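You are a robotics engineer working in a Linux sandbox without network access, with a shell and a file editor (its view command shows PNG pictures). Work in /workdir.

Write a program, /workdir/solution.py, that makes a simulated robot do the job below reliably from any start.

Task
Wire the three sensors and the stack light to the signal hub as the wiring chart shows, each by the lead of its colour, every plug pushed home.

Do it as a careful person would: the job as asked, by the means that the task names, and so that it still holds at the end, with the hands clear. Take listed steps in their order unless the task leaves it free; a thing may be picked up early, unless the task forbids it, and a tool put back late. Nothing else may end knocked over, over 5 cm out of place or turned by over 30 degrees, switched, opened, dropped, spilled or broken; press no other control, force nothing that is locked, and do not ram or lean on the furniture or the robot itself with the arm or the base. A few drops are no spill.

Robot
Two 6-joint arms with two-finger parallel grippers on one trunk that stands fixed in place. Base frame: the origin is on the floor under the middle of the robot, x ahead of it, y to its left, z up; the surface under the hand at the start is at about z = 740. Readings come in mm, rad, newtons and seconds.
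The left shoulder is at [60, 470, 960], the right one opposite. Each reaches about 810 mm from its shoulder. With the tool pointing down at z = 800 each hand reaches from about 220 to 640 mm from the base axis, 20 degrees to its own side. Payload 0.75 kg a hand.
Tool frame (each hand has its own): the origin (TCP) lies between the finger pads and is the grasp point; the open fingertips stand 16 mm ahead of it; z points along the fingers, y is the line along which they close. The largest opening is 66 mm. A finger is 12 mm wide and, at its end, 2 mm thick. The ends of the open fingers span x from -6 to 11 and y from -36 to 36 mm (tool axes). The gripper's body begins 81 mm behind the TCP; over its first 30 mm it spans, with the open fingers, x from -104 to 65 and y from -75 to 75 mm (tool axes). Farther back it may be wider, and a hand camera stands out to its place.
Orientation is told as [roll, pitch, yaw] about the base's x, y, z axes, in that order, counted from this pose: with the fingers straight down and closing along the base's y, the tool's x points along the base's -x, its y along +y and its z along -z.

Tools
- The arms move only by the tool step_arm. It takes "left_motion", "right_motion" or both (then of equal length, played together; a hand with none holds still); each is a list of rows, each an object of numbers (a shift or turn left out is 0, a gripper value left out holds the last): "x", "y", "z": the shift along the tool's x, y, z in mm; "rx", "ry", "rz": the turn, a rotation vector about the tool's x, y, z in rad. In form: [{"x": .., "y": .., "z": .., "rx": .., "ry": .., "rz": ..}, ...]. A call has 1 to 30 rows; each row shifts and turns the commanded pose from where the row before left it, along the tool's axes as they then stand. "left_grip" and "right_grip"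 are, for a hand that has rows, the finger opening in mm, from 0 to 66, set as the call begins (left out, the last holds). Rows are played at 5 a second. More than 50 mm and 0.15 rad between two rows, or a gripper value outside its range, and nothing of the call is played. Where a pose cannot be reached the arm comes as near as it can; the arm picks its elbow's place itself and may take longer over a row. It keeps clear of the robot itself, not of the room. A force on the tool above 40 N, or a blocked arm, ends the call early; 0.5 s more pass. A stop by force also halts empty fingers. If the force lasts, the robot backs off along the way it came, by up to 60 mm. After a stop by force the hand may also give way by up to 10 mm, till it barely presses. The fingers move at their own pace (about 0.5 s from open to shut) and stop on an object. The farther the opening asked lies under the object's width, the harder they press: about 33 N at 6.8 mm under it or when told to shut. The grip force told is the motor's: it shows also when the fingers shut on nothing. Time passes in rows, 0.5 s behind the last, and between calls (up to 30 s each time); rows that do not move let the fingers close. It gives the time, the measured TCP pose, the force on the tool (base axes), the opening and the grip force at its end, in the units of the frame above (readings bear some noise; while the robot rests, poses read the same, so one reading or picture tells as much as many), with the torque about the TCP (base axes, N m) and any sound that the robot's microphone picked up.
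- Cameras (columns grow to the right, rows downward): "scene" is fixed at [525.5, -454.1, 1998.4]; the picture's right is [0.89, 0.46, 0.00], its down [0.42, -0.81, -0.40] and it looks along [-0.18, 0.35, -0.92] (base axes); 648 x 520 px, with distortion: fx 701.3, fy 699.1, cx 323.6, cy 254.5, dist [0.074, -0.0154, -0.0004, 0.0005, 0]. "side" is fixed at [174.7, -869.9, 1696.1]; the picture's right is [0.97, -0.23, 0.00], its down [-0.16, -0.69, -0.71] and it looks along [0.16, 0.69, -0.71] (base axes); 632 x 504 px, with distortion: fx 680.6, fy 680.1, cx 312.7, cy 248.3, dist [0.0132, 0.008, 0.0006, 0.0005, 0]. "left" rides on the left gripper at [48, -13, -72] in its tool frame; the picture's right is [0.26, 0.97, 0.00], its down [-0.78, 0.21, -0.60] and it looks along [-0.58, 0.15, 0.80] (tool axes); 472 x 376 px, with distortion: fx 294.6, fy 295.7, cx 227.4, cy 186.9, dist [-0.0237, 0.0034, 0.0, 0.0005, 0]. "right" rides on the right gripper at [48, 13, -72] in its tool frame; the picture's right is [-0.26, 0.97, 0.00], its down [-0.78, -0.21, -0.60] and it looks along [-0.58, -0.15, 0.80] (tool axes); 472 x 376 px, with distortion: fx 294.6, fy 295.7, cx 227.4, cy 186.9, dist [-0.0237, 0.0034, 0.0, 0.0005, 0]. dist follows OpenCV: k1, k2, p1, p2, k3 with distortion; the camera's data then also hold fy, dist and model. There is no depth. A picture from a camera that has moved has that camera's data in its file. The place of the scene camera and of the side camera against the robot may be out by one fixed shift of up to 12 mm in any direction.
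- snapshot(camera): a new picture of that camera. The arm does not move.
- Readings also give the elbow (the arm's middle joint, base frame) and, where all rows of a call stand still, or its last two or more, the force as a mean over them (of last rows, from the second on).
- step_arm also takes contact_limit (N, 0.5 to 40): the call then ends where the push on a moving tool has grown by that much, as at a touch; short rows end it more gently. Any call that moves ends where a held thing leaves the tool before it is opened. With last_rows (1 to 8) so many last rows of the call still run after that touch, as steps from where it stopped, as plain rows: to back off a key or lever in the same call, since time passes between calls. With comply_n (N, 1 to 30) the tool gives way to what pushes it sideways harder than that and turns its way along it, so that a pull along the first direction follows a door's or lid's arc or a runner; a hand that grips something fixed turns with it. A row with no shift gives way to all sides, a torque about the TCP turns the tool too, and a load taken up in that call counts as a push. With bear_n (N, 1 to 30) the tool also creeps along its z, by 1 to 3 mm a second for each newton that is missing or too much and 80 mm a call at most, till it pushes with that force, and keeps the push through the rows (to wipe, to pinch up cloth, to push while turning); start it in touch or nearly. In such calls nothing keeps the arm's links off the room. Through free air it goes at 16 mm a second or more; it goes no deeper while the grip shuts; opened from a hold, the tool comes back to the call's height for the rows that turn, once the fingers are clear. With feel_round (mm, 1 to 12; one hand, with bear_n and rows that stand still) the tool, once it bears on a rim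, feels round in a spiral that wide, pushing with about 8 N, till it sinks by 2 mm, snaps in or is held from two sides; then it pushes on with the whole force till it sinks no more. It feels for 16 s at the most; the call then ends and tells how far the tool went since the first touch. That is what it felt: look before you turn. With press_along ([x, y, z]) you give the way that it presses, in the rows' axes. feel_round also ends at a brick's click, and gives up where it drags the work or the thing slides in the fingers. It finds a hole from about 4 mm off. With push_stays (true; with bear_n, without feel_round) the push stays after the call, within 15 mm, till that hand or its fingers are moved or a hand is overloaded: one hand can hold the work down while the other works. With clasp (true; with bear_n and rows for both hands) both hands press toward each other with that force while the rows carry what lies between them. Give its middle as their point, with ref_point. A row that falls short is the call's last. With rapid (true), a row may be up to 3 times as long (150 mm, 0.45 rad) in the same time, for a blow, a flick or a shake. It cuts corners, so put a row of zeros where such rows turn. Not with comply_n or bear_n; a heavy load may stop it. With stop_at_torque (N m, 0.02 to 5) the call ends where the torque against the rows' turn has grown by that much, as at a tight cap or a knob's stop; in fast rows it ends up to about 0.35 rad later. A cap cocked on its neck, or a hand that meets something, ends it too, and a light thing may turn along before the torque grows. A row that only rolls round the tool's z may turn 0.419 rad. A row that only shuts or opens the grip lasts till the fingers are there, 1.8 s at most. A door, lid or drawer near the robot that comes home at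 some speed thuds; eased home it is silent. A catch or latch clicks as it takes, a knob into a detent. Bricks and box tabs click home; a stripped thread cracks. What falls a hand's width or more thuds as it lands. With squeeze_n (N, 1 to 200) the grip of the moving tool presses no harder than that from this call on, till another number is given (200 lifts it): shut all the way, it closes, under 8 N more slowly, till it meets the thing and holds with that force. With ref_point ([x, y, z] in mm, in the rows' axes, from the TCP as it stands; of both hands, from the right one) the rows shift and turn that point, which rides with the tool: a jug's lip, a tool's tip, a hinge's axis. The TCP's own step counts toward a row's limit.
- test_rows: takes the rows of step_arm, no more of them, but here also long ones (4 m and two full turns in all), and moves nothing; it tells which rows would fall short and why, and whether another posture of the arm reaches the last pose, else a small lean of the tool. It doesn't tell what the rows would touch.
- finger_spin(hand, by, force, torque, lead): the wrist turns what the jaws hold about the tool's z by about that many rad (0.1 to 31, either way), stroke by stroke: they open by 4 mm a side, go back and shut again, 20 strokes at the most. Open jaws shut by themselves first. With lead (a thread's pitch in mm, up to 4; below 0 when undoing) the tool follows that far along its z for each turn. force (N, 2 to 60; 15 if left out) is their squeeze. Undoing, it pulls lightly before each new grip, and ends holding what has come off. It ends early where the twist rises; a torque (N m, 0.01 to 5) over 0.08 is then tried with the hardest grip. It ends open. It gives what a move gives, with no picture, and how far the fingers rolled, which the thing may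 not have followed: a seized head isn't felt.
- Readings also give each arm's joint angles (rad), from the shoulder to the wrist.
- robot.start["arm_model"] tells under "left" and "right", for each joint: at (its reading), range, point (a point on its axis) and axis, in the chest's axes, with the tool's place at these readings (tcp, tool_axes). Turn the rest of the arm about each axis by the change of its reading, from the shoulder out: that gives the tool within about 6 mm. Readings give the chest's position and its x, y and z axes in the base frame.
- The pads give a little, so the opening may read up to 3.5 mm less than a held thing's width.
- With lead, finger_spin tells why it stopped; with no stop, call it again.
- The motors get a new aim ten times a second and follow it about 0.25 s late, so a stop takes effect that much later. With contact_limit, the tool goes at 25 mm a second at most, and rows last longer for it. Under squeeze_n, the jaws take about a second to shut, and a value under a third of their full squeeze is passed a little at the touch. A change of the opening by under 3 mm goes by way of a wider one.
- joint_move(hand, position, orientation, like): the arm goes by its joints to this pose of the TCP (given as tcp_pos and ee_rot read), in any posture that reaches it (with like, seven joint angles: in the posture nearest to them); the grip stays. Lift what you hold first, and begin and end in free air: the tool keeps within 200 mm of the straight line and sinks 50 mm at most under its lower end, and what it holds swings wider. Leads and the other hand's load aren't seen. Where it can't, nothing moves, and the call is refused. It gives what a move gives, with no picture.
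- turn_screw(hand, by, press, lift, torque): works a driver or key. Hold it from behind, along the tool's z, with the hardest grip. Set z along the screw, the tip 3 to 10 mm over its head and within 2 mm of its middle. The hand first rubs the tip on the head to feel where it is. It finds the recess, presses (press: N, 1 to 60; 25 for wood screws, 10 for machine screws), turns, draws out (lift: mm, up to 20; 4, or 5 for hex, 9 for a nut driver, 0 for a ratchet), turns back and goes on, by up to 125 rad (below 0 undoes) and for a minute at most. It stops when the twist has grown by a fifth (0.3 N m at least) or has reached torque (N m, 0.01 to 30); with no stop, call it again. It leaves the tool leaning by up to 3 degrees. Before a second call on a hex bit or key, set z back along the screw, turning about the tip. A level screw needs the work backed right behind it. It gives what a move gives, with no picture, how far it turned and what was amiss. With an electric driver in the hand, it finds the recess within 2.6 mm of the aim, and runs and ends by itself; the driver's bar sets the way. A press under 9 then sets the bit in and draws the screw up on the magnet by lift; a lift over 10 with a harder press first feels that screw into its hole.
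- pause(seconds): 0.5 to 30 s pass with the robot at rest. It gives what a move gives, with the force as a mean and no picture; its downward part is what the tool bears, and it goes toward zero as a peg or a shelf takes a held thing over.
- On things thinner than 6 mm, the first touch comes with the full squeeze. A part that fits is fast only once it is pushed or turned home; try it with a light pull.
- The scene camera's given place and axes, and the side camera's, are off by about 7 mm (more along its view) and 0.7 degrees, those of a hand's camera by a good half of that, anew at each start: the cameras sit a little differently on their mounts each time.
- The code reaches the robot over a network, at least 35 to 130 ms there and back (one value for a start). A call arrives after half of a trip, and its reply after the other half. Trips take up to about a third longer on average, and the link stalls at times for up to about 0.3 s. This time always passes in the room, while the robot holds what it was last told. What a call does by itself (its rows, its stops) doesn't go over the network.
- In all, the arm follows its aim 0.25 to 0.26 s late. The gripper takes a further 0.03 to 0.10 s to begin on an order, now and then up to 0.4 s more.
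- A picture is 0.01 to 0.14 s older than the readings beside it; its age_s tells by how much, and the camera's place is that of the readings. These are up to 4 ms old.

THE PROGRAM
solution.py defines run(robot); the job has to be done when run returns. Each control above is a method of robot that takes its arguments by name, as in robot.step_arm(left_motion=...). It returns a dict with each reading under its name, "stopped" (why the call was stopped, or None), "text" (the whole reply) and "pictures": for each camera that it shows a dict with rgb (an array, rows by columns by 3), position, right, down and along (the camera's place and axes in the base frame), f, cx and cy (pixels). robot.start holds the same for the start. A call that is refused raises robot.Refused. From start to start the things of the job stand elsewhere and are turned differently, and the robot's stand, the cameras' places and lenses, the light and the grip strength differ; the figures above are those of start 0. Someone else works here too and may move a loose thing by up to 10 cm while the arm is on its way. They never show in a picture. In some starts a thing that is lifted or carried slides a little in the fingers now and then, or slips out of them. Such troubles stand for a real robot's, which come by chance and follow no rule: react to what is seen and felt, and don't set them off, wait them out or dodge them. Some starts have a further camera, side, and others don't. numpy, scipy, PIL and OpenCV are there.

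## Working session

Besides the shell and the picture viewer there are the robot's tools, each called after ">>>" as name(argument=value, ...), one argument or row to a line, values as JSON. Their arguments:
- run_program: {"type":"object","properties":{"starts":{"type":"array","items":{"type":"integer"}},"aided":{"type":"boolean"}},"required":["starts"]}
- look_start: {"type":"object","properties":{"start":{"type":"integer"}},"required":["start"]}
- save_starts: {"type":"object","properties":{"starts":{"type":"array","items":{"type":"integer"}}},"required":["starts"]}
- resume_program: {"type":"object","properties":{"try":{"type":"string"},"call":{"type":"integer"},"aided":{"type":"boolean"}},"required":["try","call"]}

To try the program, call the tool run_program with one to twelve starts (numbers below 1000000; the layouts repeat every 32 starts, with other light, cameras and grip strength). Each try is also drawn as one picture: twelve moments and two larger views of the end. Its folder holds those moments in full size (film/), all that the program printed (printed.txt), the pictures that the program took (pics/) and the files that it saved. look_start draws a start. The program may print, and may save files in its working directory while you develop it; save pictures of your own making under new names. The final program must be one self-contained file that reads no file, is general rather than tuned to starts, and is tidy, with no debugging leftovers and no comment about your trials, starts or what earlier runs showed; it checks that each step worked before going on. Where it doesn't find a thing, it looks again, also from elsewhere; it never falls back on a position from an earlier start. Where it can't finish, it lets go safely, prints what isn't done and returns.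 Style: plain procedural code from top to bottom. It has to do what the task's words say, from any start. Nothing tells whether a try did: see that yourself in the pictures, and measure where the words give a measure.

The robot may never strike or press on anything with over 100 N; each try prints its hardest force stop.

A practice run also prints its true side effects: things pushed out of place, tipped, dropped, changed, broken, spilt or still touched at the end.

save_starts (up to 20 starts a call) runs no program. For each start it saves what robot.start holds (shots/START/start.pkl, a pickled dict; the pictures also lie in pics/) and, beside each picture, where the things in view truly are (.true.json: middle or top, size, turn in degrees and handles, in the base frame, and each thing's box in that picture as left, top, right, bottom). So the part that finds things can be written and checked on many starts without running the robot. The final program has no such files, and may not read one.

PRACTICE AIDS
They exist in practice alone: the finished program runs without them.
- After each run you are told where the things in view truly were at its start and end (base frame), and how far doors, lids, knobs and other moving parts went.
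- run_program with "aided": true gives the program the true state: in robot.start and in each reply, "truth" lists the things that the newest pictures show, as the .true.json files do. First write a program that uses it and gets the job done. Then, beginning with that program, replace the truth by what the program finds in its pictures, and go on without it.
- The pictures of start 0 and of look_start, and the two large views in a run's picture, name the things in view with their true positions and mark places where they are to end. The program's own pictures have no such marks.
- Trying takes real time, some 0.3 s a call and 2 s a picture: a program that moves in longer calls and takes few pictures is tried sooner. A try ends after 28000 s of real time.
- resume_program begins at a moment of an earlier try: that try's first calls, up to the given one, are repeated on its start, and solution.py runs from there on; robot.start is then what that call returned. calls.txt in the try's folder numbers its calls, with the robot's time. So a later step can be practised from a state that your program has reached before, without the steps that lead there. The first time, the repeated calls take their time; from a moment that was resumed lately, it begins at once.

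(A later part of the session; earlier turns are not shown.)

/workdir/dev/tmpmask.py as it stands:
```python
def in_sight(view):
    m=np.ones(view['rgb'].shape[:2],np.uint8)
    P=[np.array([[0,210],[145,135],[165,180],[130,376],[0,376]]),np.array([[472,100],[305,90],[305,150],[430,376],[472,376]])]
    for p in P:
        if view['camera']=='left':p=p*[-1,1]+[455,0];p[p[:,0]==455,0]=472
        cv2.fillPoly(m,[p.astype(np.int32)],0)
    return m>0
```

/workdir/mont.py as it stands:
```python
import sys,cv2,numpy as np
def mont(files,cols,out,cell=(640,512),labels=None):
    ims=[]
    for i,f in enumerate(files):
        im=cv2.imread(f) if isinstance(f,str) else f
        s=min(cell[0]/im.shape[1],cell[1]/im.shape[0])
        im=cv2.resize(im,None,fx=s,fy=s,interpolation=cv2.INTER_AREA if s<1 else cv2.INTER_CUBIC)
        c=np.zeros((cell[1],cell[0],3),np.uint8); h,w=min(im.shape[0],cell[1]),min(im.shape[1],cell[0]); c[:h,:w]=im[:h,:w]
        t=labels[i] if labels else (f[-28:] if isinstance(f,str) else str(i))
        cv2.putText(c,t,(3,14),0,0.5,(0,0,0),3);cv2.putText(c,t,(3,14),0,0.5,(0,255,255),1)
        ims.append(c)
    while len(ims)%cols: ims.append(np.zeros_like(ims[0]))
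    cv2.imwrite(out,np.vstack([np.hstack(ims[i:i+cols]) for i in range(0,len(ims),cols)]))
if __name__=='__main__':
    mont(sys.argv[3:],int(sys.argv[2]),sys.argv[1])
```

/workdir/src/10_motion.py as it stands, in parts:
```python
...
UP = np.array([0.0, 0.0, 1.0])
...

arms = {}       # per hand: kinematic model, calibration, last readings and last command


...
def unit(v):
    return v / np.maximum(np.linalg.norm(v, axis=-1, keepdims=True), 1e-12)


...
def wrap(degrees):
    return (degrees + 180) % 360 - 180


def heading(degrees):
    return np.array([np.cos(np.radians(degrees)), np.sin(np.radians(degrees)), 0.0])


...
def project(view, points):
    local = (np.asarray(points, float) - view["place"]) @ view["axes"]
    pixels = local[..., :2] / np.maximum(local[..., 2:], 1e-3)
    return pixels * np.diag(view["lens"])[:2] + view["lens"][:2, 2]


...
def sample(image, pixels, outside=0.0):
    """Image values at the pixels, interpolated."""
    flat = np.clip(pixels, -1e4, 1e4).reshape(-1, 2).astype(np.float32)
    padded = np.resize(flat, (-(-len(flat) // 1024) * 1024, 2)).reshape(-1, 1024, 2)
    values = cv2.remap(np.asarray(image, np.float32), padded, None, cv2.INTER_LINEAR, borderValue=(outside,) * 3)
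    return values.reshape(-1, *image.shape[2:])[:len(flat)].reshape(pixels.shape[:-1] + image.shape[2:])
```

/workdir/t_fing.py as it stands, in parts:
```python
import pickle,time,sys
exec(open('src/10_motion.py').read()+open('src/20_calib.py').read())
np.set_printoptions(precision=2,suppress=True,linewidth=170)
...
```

View /workdir/v/a.png

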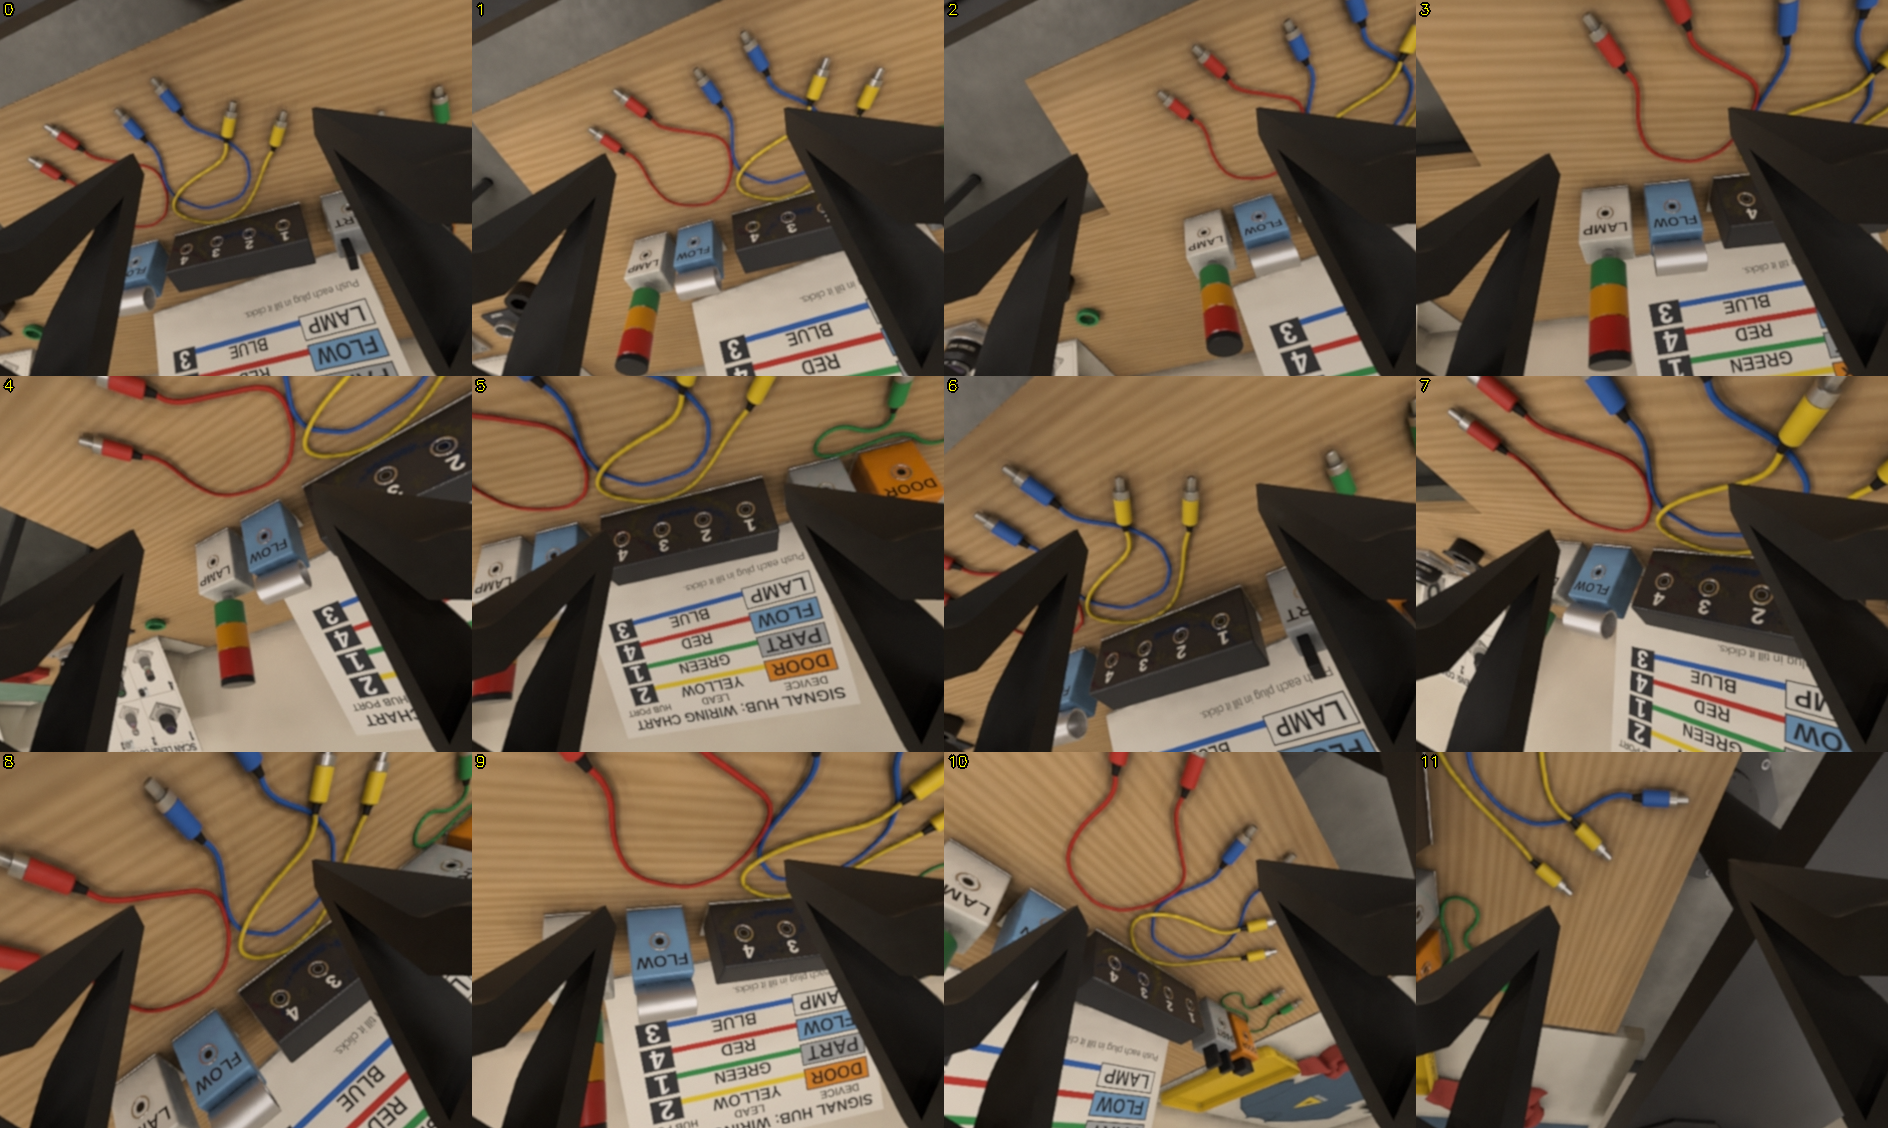

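```bash
cd /workdir; python - <<'E'
s=open('src/10_motion.py').read()
s+='''

def in_sight(view):
    """The pixels of a view that the hand's own fingers leave free."""
    if "free" not in view:
        free = np.ones(view["rgb"].shape[:2], np.uint8)
        if "tool" in view:
            place, axes = view["tool"]
            for side in (-1, 1):
                corners = (FINGER + [0, view["gap"] / 2, 0]) * [1, side, 1]
                cv2.fillConvexPoly(free, cv2.convexHull(project(view, place + corners @ axes.T).round().astype(np.int32)), 0)
        view["free"] = cv2.erode(free, np.ones((3, 3))) > 0
    return view["free"]
'''
s=s.replace('''
arms = {} ''','''FINGER = np.array([[8.3, 0, 16], [-1.4, 0, 16], [8.3, 1.9, 16], [-1.4, 1.9, 16], [16.6, 19.8, -25], [-28.5, 7.6, -60],
                   [22, 7, -41], [22, 28, -41], [15, 9, -57], [-20, 30, -57]])      # a shut finger's corners, tool frame

arms = {} ''')
open('src/10_motion.py','w').write(s)
E
cat > lib.py <<'E'
import pickle,time,sys,glob
exec(''.join(open(f).read() for f in sorted(glob.glob('src/*.py'))))
from mont import mont
np.set_printoptions(precision=2,suppress=True,linewidth=170)
def load(s):
    A,V=pickle.load(open(f'v/cal{s}.pkl','rb'));arms.update(A)
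    for v in V:v.pop('free',None)
    return V
E
cat > t1.py <<'E'
exec(open('lib.py').read())
out=[]
for s in (0,3):
  V=load(s)
  for v in (V[5],V[13],V[14],V[22],V[31],V[32]):
    im=v['rgb'][:,:,::-1].copy();c=cv2.findContours((~in_sight(v)).astype(np.uint8),cv2.RETR_LIST,cv2.CHAIN_APPROX_NONE)[0];cv2.drawContours(im,c,-1,(0,0,255),1);out.append(im)
mont(out,4,'v/a.png',cell=(472,376))
V=load(0);out=[]
for v in V[:13]+V[17:30]:
  row=[]
  for y0 in (245,165,75,25,-25,-75,-165,-245):
    y,z=np.meshgrid(np.arange(18,-18,-.4),np.arange(18,-18,-.4))
    P=np.stack([456.5-0.0105*(y+y0),-3+y+y0,784.5+z],-1);p=project(v,P)
    row.append(sample(v['rgb'],p)*(sample(in_sight(v),p)>.5)[...,None])
  out.append(np.hstack(row))
out=[o for o in out if o.mean()>25][:20]
cv2.imwrite('v/b.png',np.hstack([np.vstack(out[:10]),np.vstack(out[10:20])])[:,:,::-1].clip(0,255).astype(np.uint8))
E
python t1.py
```

```text
(no output)
```

View /workdir/v/a.png

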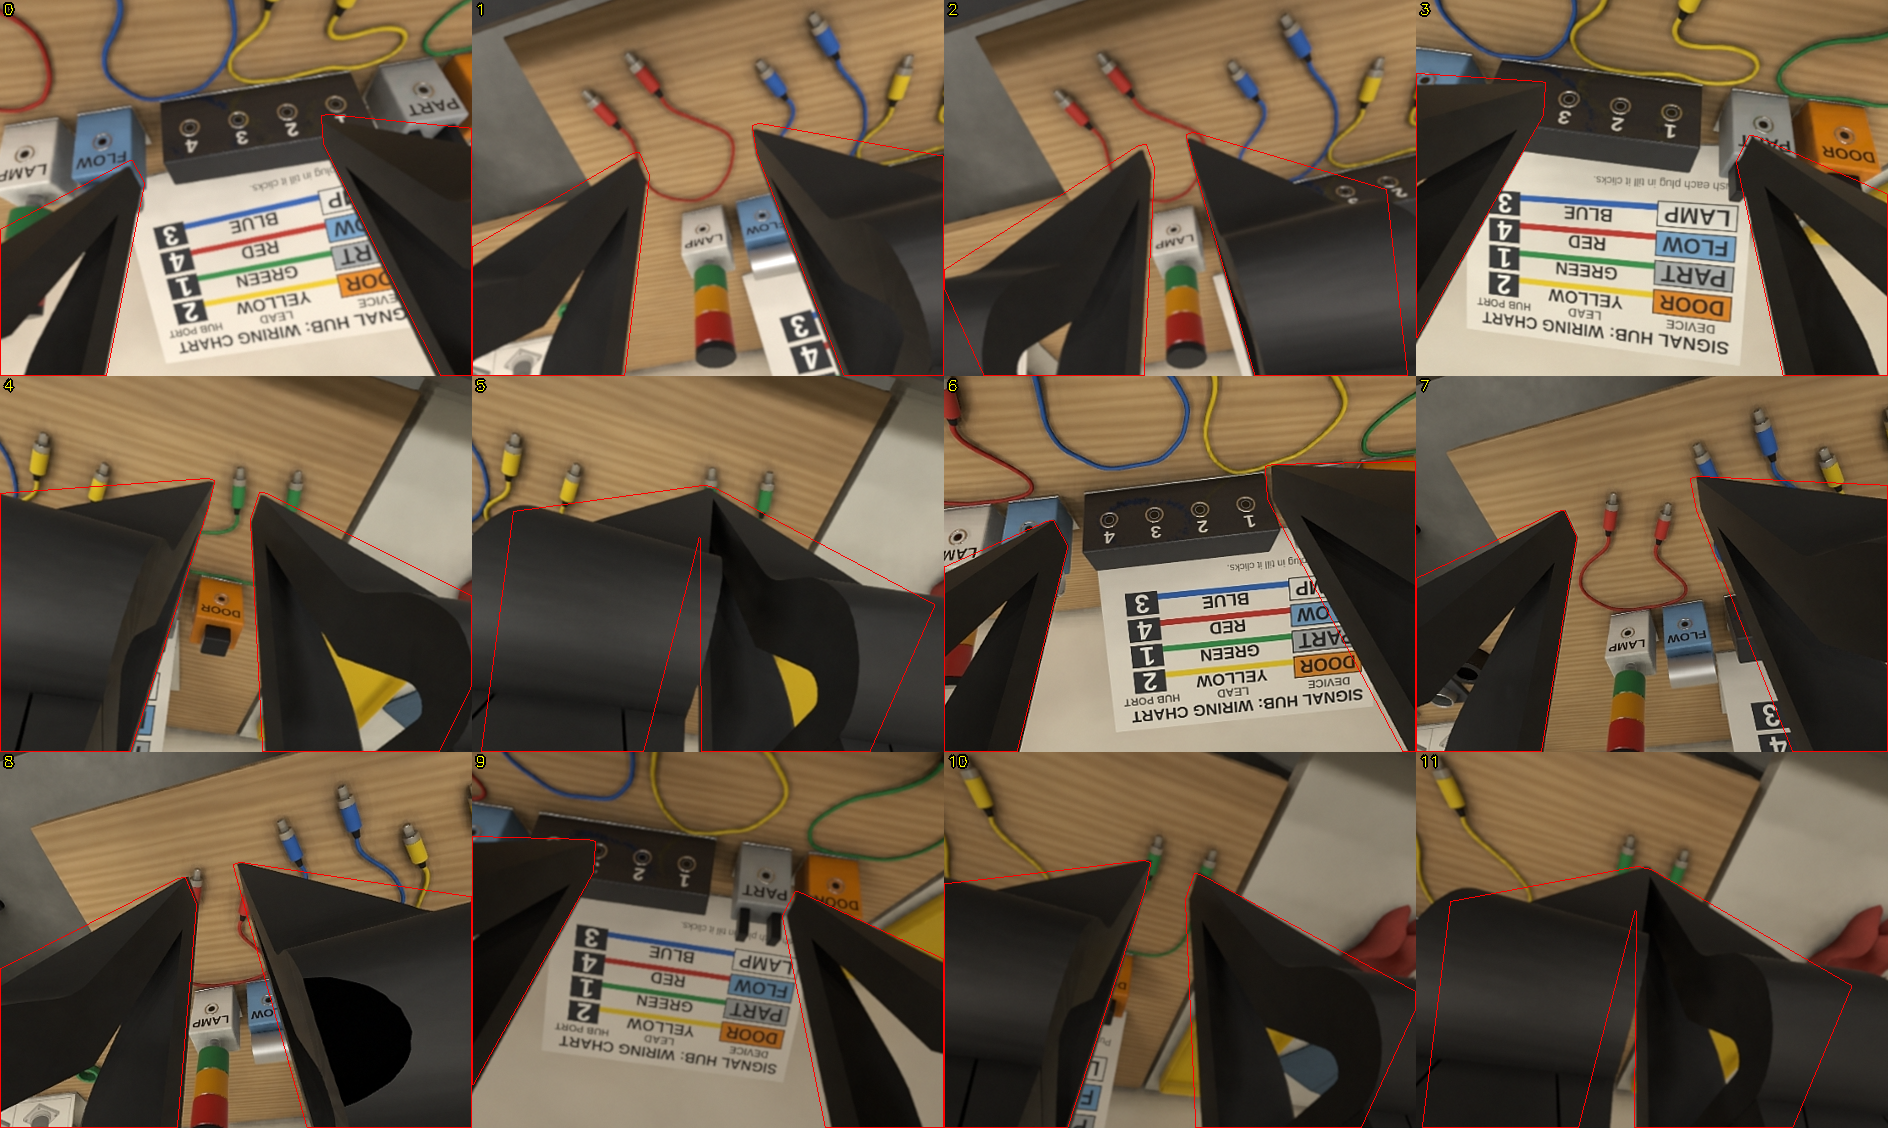

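View /workdir/v/b.png

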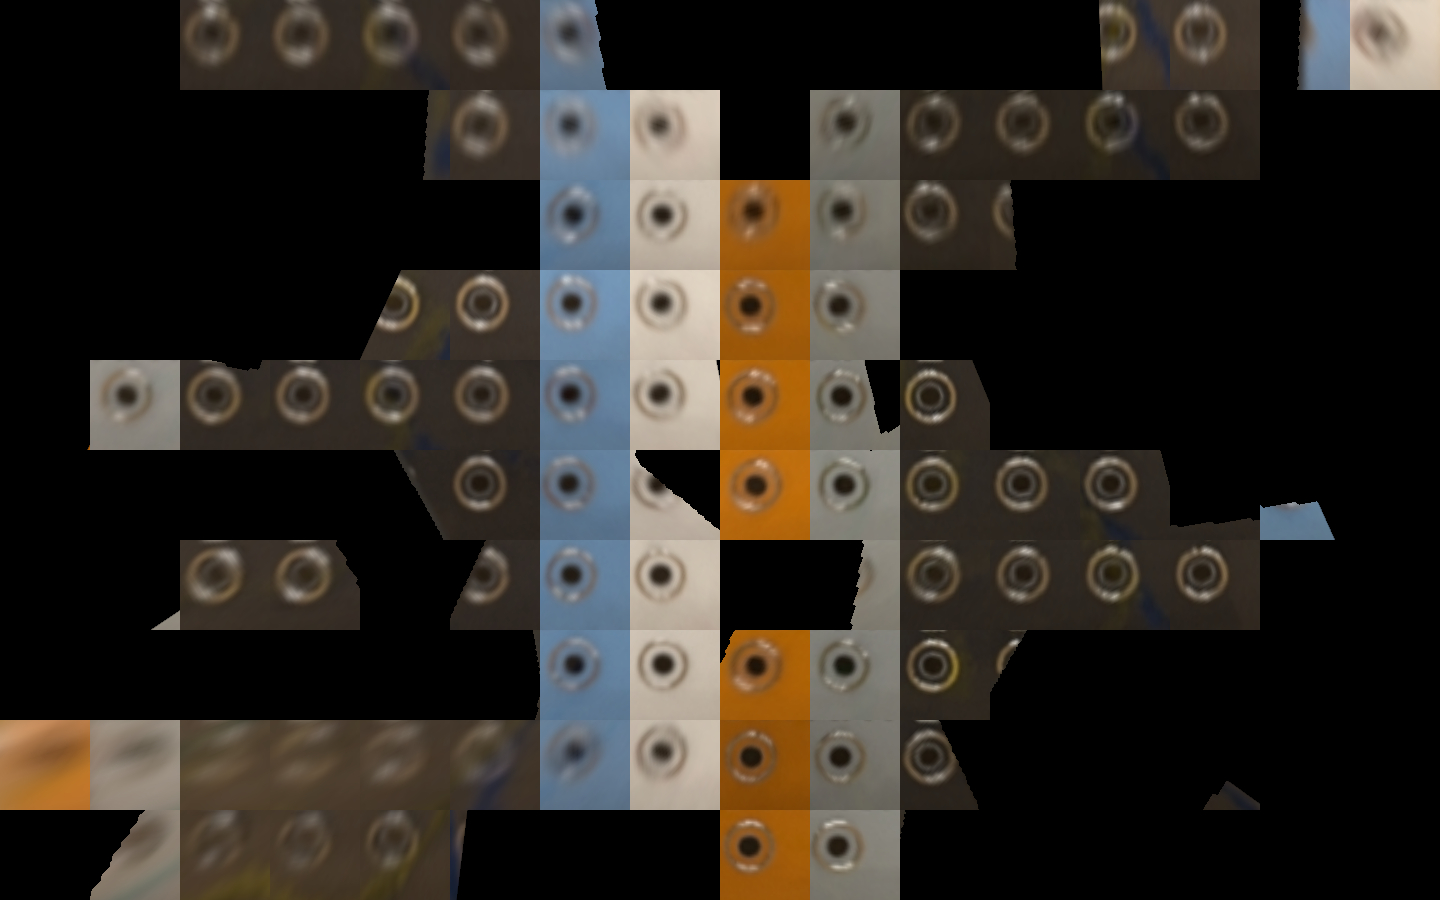

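```bash
cd /workdir; python - <<'E'
s=open('src/10_motion.py').read()
s=s.replace("[22, 7, -41], [22, 28, -41], [15, 9, -57], [-20, 30, -57]])      # a shut finger's corners, tool frame","[23, 7, -41], [23, 28, -41], [15, 8, -57], [20, 70, -50]])      # a shut finger's corners, tool frame")
open('src/10_motion.py','w').write(s)
E
cat > t2.py <<'E'
exec(open('lib.py').read())
import json
print(open('runs/006_start0/calls.txt').read()[:300])
A,V=pickle.load(open('runs/006_start0/V.pkl','rb'))
rec=pickle.load(open('runs/006_start0/rec.pkl','rb'))
print(rec[0][2]['truth'] if 'truth' in rec[0][2] else rec[0][2].keys())
for s in range(6):
  V=load(s)
  for h,vs in(('right',V[:13]),('left',V[17:30])):
    x,y=np.meshgrid(np.arange(260,400,6.),np.arange(-300,300,6.));P=np.stack([x,y,x*0+740],-1)
    W=[];
    for v in vs:
        p=project(v,P);W.append(sample(v['rgb'],p)[sample(in_sight(v),p)>.99])
    print(s,h,np.median(np.vstack(W),0),np.array([np.median(w,0) for w in W if len(w)>50]).std(0))
E
python t2.py
```

```text
1 2.6 s step_arm
2 4.3 s step_arm
3 4.4 s snapshot
4 6.3 s step_arm
5 6.4 s snapshot
6 8.3 s step_arm
7 8.5 s snapshot
8 10.1 s step_arm
9 10.3 s snapshot
10 12.3 s step_arm
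11 12.5 s snapshot
12 14.2 s step_arm
13 14.3 s snapshot
14 16.2 s step_arm
15 16.3 s snapshot
16 18.2 s step_arm
17 18.4 s sn
[{'name': 'yellow lead', 'centre': [426.0, 60.0, 743.0], 'corners': [[367.0, 8.0, 747.0], [433.0, -24.0, 742.0], [444.0, 141.0, 742.0], [420.0, 146.0, 742.0]], 'top_z': 747.0}, {'name': 'yellow plug', 'centre': [357.0, 77.0, 747.0], 'size': [15.0, 15.0, 56.0], 'yaw': 76.0, 'tilt': 90, 'foot_top_z': [740.0, 755.0]}, {'name': 'yellow plug', 'centre': [341.0, 15.0, 747.0], 'size': [15.0, 15.0, 56.0], 'yaw': 76.0, 'tilt': 90, 'foot_top_z': [740.0, 755.0]}, {'name': 'green lead', 'centre': [412.0, 253.0, 743.0], 'corners': [[338.0, 300.0, 747.0], [407.0, 179.0, 742.0], [448.0, 187.0, 742.0], [435.0, 319.0, 742.0]], 'top_z': 747.0}, {'name': 'green plug', 'centre': [312.0, 295.0, 747.0], 'size': [15.0, 15.0, 56.0], 'yaw': 101.0, 'tilt': 90, 'foot_top_z': [740.0, 755.0]}, {'name': 'green plug', 'centre': [324.0, 232.0, 747.0], 'size': [15.0, 15.0, 56.0], 'yaw': 101.0, 'tilt': 90, 'foot_top_z': [740.0, 755.0]}, {'name': 'red lead', 'centre': [372.0, -246.0, 743.0], 'corners': [[282.0, -245.0, 747.0], [304.0, -305.0, 747.0], [437.0, -248.0, 742.0], [368.0, -180.0, 742.0]], 'top_z': 747.0}, {'name': 'red plug', 'centre': [258.0, -254.0, 747.0], 'size': [15.0, 15.0, 56.0], 'yaw': 110.0, 'tilt': 90, 'foot_top_z': [740.0, 755.0]}, {'name': 'red plug', 'centre': [280.0, -314.0, 747.0], 'size': [15.0, 15.0, 56.0], 'yaw': 110.0, 'tilt': 90, 'foot_top_z': [740.0, 755.0]}, {'name': 'blue lead', 'centre': [390.0, -77.0, 743.0], 'corners': [[296.0, -54.0, 747.0], [400.0, -140.0, 742.0], [451.0, -116.0, 742.0], [397.0, -20.0, 742.0]], 'top_z': 747.0}, {'name': 'blue plug', 'centre': [273.0, -65.0, 747.0], 'size': [15.0, 15.0, 56.0], 'yaw': 116.0, 'tilt': 90, 'foot_top_z':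 [740.0, 755.0]}, {'name': 'blue plug', 'centre': [301.0, -123.0, 747.0], 'size': [15.0, 15.0, 56.0], 'yaw': 116.0, 'tilt': 90, 'foot_top_z': [740.0, 755.0]}, {'name': 'wiring chart', 'centre': [677.0, 7.0, 873.0], 'size': [420.0, 193.0, 265.0], 'yaw': -81.0, 'tilt': 0, 'foot_top_z': [740.0, 1005.0]}]
0 right [167.88 132.86  91.12] [10.3   8.46  6.13]
0 left [159.19 127.46  85.57] [12.   10.63  8.52]
1 right [147.98 115.12  77.03] [5.46 4.47 3.27]
1 left [152.94 123.32  83.59] [12.57 10.96  7.98]
2 right [170.2  137.33  94.03] [11.74  9.89  6.74]
2 left [150.06 119.31  80.28] [12.52 10.87  8.29]
3 right [149.95 118.69  79.09] [8.1  6.68 4.95]
3 left [123.33  95.04  60.75] [10.04  7.89  5.92]
4 right [172.89 139.86  95.36] [8.99 7.63 5.3 ]
4 left [175.71 132.66  85.81] [14.73 12.45  8.92]
5 right [149.25 120.48  83.19] [10.62  8.59  6.17]
5 left [140.61 104.76  66.12] [13.94 11.13  8.06]
```

```bash
cd /workdir; cat > src/40_plugs.py <<'E'


# ---------------------------------------------------------------- seeing plugs

RADIUS, HALF_BODY, TIP = 7.5, 13.0, 33.0        # a plug's coloured body, and its tip from the body's middle
PURITY = {"red": (0.30, 0.58), "yellow": (0.34, 0.58), "green": (0.02, 0.32), "blue": (0.02, 0.35)}


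def tint(rgb, colour):
    """How far pixels have a lead's colour, from 0 to 1."""
    r, g, b = np.moveaxis(np.asarray(rgb, np.float32), -1, 0)
    excess = {"red": r - np.maximum(g, b), "yellow": np.minimum(r, g) - b - np.maximum(0, np.abs(r - g) - 0.25 * r),
              "green": g - np.maximum(r, b), "blue": b - np.maximum(r, g)}[colour]
    low, high = PURITY[colour]
    return np.clip((excess / (np.maximum(np.maximum(r, g), b) + 8) - low) / (high - low), 0, 1)


def tint_of(view, colour):
    if colour not in view:
        view[colour] = tint(cv2.GaussianBlur(view["rgb"].astype(np.float32), (0, 0), 0.7), colour)
    return view[colour]


def seen_at(views, image_of, points):
    """The mean of what the views show at some points, nearer views counting more; NaN where none sees them."""
    total = weights = 0
    for view in views:
        pixels = project(view, points)
        weight = (sample(in_sight(view), pixels) > 0.99) * (((points - view["place"]) ** 2).sum(-1) / 200 ** 2) ** -1.5
        total, weights = total + weight * sample(image_of(view), pixels), weights + weight
    return np.where(weights > 0, total / np.maximum(weights, 1e-9), np.nan)


def spot_plugs(views, colour, height):
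    """Rough places and directions of the plugs of a colour that lie about level at a height, the likeliest first."""
    x, y = np.meshgrid(np.arange(110, 640, 2.0), np.arange(-560, 560, 2.0), indexing="ij")
    ground = np.stack([x, y, np.full_like(x, height)], -1)
    coloured = seen_at(views, lambda v: tint_of(v, colour), ground)
    light = seen_at(views, lambda v: v["rgb"].max(2), ground)
    cells = np.argwhere(cv2.blur(np.nan_to_num(coloured), (5, 5)) > 0.6)
    dark = 1 - np.clip(light / np.nanmedian(light) / 0.7, 0, 1) if len(cells) else light
    angles = np.radians(np.arange(0, 360, 10))

    def mean(image, along, across):
        s, v = (a.ravel() / 2 for a in np.meshgrid(along, across))
        steps = np.stack([np.outer(np.sin(angles), s) + np.outer(np.cos(angles), v),
                          np.outer(np.cos(angles), s) - np.outer(np.sin(angles), v)], -1)
        return sample(np.nan_to_num(image, nan=0.25), cells[:, None, None, ::-1] + steps).mean(-1)

    if not len(cells):
        return []
    body = [-10, -5, 0, 5, 10]
    score = (mean(coloured, body, [-5, 0, 5]) - mean(coloured, body, [-12, 12]) - mean(coloured, [18, 22, 28], [-3, 0, 3])
             - mean(coloured, [-18, -21], [-6, 0, 6]) + 0.4 * mean(dark, [-17, -20], [0]) - 0.4 * mean(dark, [17, 20], [-4, 0, 4]))
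    plugs = []
    for k in np.argsort(-score.max(1)):
        place = ground[tuple(cells[k])]
        if score[k].max() > 0.4 and all(np.linalg.norm(place - other["place"]) > 14 for other in plugs):
            plugs.append({"place": place, "along": heading(10 * score[k].argmax()), "score": score[k].max()})
    return plugs


def plug_outline(view, place, along):
    """Points on the outline of a plug's coloured body as a view sees it, and their outward directions."""
    to_camera = view["place"] - place
    facing = unit(to_camera - to_camera @ along * along)
    across = np.cross(along, facing)
    graze = np.arccos(min(RADIUS / (to_camera @ facing), 0.9))
    arc = np.radians([-55, -40, -20, 0, 20, 40, 55])
    rear = arc if to_camera @ along > -HALF_BODY else np.radians([-130, -120, -110, -100, 100, 110, 120, 130])[:7]
    side = np.linspace(-0.85, 0.85, 9) * HALF_BODY
    s = np.r_[side, side, np.full(7, HALF_BODY), np.full(7, -HALF_BODY)][:, None]
    angle = np.r_[np.full(9, graze), np.full(9, -graze), arc, rear][:, None]
    points = place + s * along + RADIUS * (np.cos(angle) * facing + np.sin(angle) * across)
    tangent = np.where(np.arange(32)[:, None] < 18, along, np.cos(angle) * across - np.sin(angle) * facing)
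    pixels = project(view, points)
    normal = unit(project(view, points + 0.1 * tangent) - pixels)[:, ::-1] * [1, -1]
    return pixels, normal * np.sign((normal * (pixels - project(view, place))).sum(1, keepdims=True))


def fit_plug(views, colour, place, along, spread, reach=5.0):
    """Fit a plug's body to its outline in the views. Spread: how far it may be from the guess, along, across,
    upward (mm), and in yaw and pitch (rad). The answer's "fit" is the share of the outline that agrees."""
    across = unit(np.cross(UP, along))
    frame = np.array([along, across, np.cross(along, across)])
    values, fit = np.zeros(5), 0.0

    def posed(values):
        return place + values[:3] @ frame, unit(np.r_[1, values[3:]] @ frame)

    for width in reach * np.array([1, 0.7, 0.4, 0.25, 0.25]):
        edges, visible = [], 0
        for view in views:
            pixels, normal = plug_outline(view, *posed(values))
            scale = view["lens"][0, 0] / np.linalg.norm(view["place"] - place)
            steps = np.arange(-width * scale - 3, width * scale + 3, 0.25)
            lines = pixels[:, None] + steps[:, None] * normal[:, None]
            profile = sample(tint_of(view, colour), lines)
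            free = sample(in_sight(view), lines) > 0.99
            drop = (profile[:, :-14] - profile[:, 14:]) * (free[:, :-14] & free[:, 14:])
            drop = drop * (1 - 0.3 * np.abs(steps[7:-7] / steps[0]))
            peak = np.maximum(drop - 0.7 * drop.max(1, keepdims=True), 0)
            peak *= np.abs(np.arange(drop.shape[1]) - drop.argmax(1)[:, None]) < 12
            shift = (peak * steps[7:-7]).sum(1) / np.maximum(peak.sum(1), 1e-6)
            edges.append((pixels + shift[:, None] * normal, normal, drop.max(1) > 0.22))
            visible += free[:, len(steps) // 2].sum()

        def misses(values):
            return np.concatenate([((plug_outline(view, *posed(values))[0] - found) * normal).sum(1)[good]
                                   for view, (found, normal, good) in zip(views, edges)])

        values = least_squares(lambda v: np.r_[misses(v), 0.6 * v / spread], values, x_scale=[1, 1, 1, 0.05, 0.05],
                               loss="soft_l1", f_scale=max(0.5, width / 2), max_nfev=8).x
        fit = (np.abs(misses(values)) < 1.5).sum() / max(visible, 12)
    place, along = posed(values)
    return {"place": place, "along": along, "fit": fit}
E
cat > t3.py <<'E'
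exec(open('lib.py').read())
out=[]
for s in range(6):
  V=load(s);T=pickle.load(open(f'runs/006_start{s}/rec.pkl','rb'))[0][2]['truth'];W=V[:13]+V[17:30]
  for c in PURITY:
    t0=time.time();P=spot_plugs(W,c,747.5)
    print(s,c,[round(p['score'],2) for p in P],'%.1f'%(time.time()-t0))
    for p in P[:2]:
        vs=[v for v in W if sample(in_sight(v),project(v,p['place'][None]+np.array([[-15],[0],[15]])*p['along'])).min()>.9]
        vs=sorted(vs,key=lambda v:np.linalg.norm(v['place']-p['place']))[:6]
        f=fit_plug(vs,c,p['place'],p['along'],np.array([5,5,8,.3,.3]))
        tt=min([t for t in T if t['name']==c+' plug'],key=lambda t:np.linalg.norm(t['centre']-f['place']))
        print('     ',len(vs),f['place']+5*f['along']-tt['centre'],'%.1f %.1f fit %.2f'%(wrap(np.degrees(np.arctan2(*f['along'][1::-1]))-tt['yaw']-90),np.degrees(f['along'][2]),f['fit']),tt['centre'])
        v=vs[0];u=project(v,f['place']);M=np.array([[4,0,150-4*u[0]],[0,4,150-4*u[1]]]);im=cv2.warpAffine(v['rgb'][:,:,::-1].copy(),M,(300,300),flags=cv2.INTER_CUBIC)
        for q in list(plug_outline(v,f['place'],f['along'])[0])+[project(v,f['place']+TIP*f['along'])]:cv2.circle(im,tuple((M@[*q,1]).round().astype(int)),1,(255,0,255),-1)
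        out.append(im)
mont(out,8,'v/a.png',cell=(240,240))
E
python t3.py
```

```text
0 red [np.float32(1.13), np.float32(1.08)] 0.6
      4 [5.   1.34 3.38] -0.8 3.6 fit 0.98 [258.0, -254.0, 747.0]
      5 [5.47 1.64 4.06] -2.1 4.9 fit 0.99 [280.0, -314.0, 747.0]
0 yellow [np.float32(1.08), np.float32(1.05)] 0.9
      6 [4.06 1.04 2.69] 0.7 1.6 fit 0.99 [341.0, 15.0, 747.0]
      6 [3.08 1.21 1.89] 0.4 -0.2 fit 0.97 [357.0, 77.0, 747.0]
0 green [np.float32(1.17), np.float32(1.13), np.float32(0.5)] 0.6
      6 [1.23 1.74 1.77] 0.1 -1.2 fit 0.98 [324.0, 232.0, 747.0]
      5 [0.63 1.21 1.73] 0.8 -0.7 fit 0.99 [312.0, 295.0, 747.0]
0 blue [np.float32(1.14), np.float32(1.04)] 0.6
      6 [3.77 0.87 2.84] 0.3 1.1 fit 0.95 [273.0, -65.0, 747.0]
      6 [4.23 2.08 3.23] 0.6 2.1 fit 0.98 [301.0, -123.0, 747.0]
1 red [np.float32(1.11), np.float32(0.96)] 0.8
      6 [-3.49 -1.42  3.18] -1.8 3.3 fit 0.96 [298.0, -264.0, 747.0]
      6 [-3.31 -1.09  3.24] -1.8 1.7 fit 0.99 [329.0, -320.0, 747.0]
1 yellow [np.float32(0.96), np.float32(0.85)] 0.8
      6 [-1.8  -1.52  1.79] -0.2 1.2 fit 0.95 [352.0, -49.0, 747.0]
      6 [-0.84 -2.5   1.93] -0.4 0.7 fit 0.95 [384.0, 6.0, 747.0]
1 green [np.float32(0.99), np.float32(0.87), np.float32(0.44), np.float32(0.42)] 0.6
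      6 [-1.62 -1.25  2.2 ] -0.4 -0.7 fit 0.89 [420.0, 194.0, 747.0]
      6 [-1.54 -1.79  2.51] -0.7 -0.8 fit 0.90 [427.0, 131.0, 747.0]
1 blue [np.float32(1.14), np.float32(1.12)] 0.6
      6 [-2.1  -1.5   2.29] -1.3 4.6 fit 0.97 [296.0, -108.0, 747.0]
      6 [-2.93 -1.4   1.85] -0.3 2.9 fit 0.96 [313.0, -170.0, 747.0]
2 red [np.float32(1.03), np.float32(0.96)] 0.6
      6 [-5.08  0.45  1.91] -0.6 1.3 fit 0.98 [331.0, -240.0, 747.0]
      6 [-5.01 -0.46  2.35] -0.7 1.0 fit 0.99 [366.0, -293.0, 747.0]
2 yellow [np.float32(1.06), np.float32(0.95)] 0.8
      6 [-3.15  0.7   2.02] 0.8 1.1 fit 0.97 [349.0, -5.0, 747.0]
      6 [-3.71  0.52  2.72] -0.6 0.7 fit 0.97 [362.0, 58.0, 747.0]
2 green [np.float32(0.91), np.float32(0.88), np.float32(0.47), np.float32(0.43)] 0.6
      6 [-3.52  0.23  2.14] 0.3 -0.3 fit 0.93 [404.0, 187.0, 747.0]
      6 [-2.9   0.85  2.07] -0.1 -0.1 fit 0.93 [431.0, 244.0, 747.0]
2 blue [np.float32(1.03), np.float32(1.0), np.float32(0.59), np.float32(0.55), np.float32(0.53), np.float32(0.52)] 0.6
      6 [-4.04 -0.26  1.6 ] -0.1 1.0 fit 0.93 [375.0, -113.0, 747.0]
      6 [-3.8   0.09  1.82] -0.3 0.9 fit 0.92 [388.0, -176.0, 747.0]
3 red [np.float32(0.95), np.float32(0.94), np.float32(0.42), np.float32(0.4)] 0.7
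      6 [-4.05  0.48  3.14] -0.2 0.7 fit 0.98 [345.0, -274.0, 747.0]
      6 [-2.93  0.27  3.14] 0.1 -0.0 fit 0.98 [371.0, -216.0, 747.0]
3 yellow [np.float32(1.1), np.float32(0.96)] 0.9
      6 [-2.32  0.57  3.05] -0.8 2.5 fit 0.97 [324.0, 31.0, 747.0]
      6 [-2.35  0.56  2.25] -0.6 1.1 fit 0.95 [349.0, -28.0, 747.0]
3 green [np.float32(1.13), np.float32(1.12)] 0.7
      6 [-1.78  1.32  2.17] 0.3 -0.1 fit 0.97 [348.0, 280.0, 747.0]
      6 [-1.89  0.37  2.57] 0.3 0.5 fit 0.97 [349.0, 217.0, 747.0]
3 blue [np.float32(1.11), np.float32(1.1)] 0.7
      6 [-3.23  0.75  2.82] -0.8 1.9 fit 0.99 [315.0, -157.0, 747.0]
      5 [-3.13  0.28  2.48] -1.7 4.0 fit 0.95 [298.0, -95.0, 747.0]
4 red [np.float32(0.92), np.float32(0.91)] 0.7
      6 [2.03 0.6  0.62] -0.8 1.5 fit 0.92 [399.0, -328.0, 747.0]
      6 [2.12 0.99 0.92] -0.7 1.5 fit 0.91 [422.0, -269.0, 747.0]
4 yellow [np.float32(1.09), np.float32(0.88)] 0.9
      6 [2.63 0.09 1.48] 0.9 4.6 fit 1.00 [315.0, 73.0, 747.0]
      6 [2.4  0.43 0.81] -0.1 1.1 fit 0.96 [354.0, 123.0, 748.0]
4 green [np.float32(1.01), np.float32(1.01)] 0.7
      6 [ 2.21 -0.1   2.31] 0.4 1.2 fit 0.95 [402.0, 301.0, 747.0]
      6 [2.05 0.11 1.85] 0.4 0.9 fit 0.96 [378.0, 242.0, 747.0]
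4 blue [np.float32(1.17), np.float32(1.08)] 0.7
      6 [2.13 0.55 0.25] -0.8 3.5 fit 0.97 [332.0, -3.0, 748.0]
      6 [ 2.22 -0.16  1.02] -0.8 1.9 fit 0.97 [367.0, -43.0, 747.0]
5 red [np.float32(1.16), np.float32(1.14), np.float32(0.47)] 0.7
      2 [11.19  0.07  1.14] -2.3 3.8 fit 1.00 [239.0, -254.0, 747.0]
      4 [10.99 -0.03 -0.37] -0.4 -0.9 fit 0.99 [272.0, -309.0, 747.0]
5 yellow [np.float32(1.15), np.float32(1.15)] 1.2
      6 [12.1  -0.64 -0.6 ] 0.1 1.8 fit 0.98 [292.0, 42.0, 747.0]
      6 [11.8  -0.07 -0.81] -0.2 2.0 fit 0.98 [313.0, -19.0, 747.0]
5 green [np.float32(1.22), np.float32(1.2)] 0.7
      4 [11.65 -0.29 -0.92] 0.8 1.9 fit 1.00 [265.0, 140.0, 747.0]
      5 [11.6  -0.21 -0.11] 0.3 2.2 fit 0.97 [252.0, 202.0, 747.0]
5 blue [np.float32(1.18), np.float32(1.18), np.float32(0.52)] 0.7
      5 [10.45 -0.2  -0.05] -0.6 6.9 fit 0.93 [273.0, -120.0, 747.0]
      6 [11.05 -0.14 -0.5 ] -0.0 1.3 fit 0.99 [308.0, -173.0, 747.0]
```

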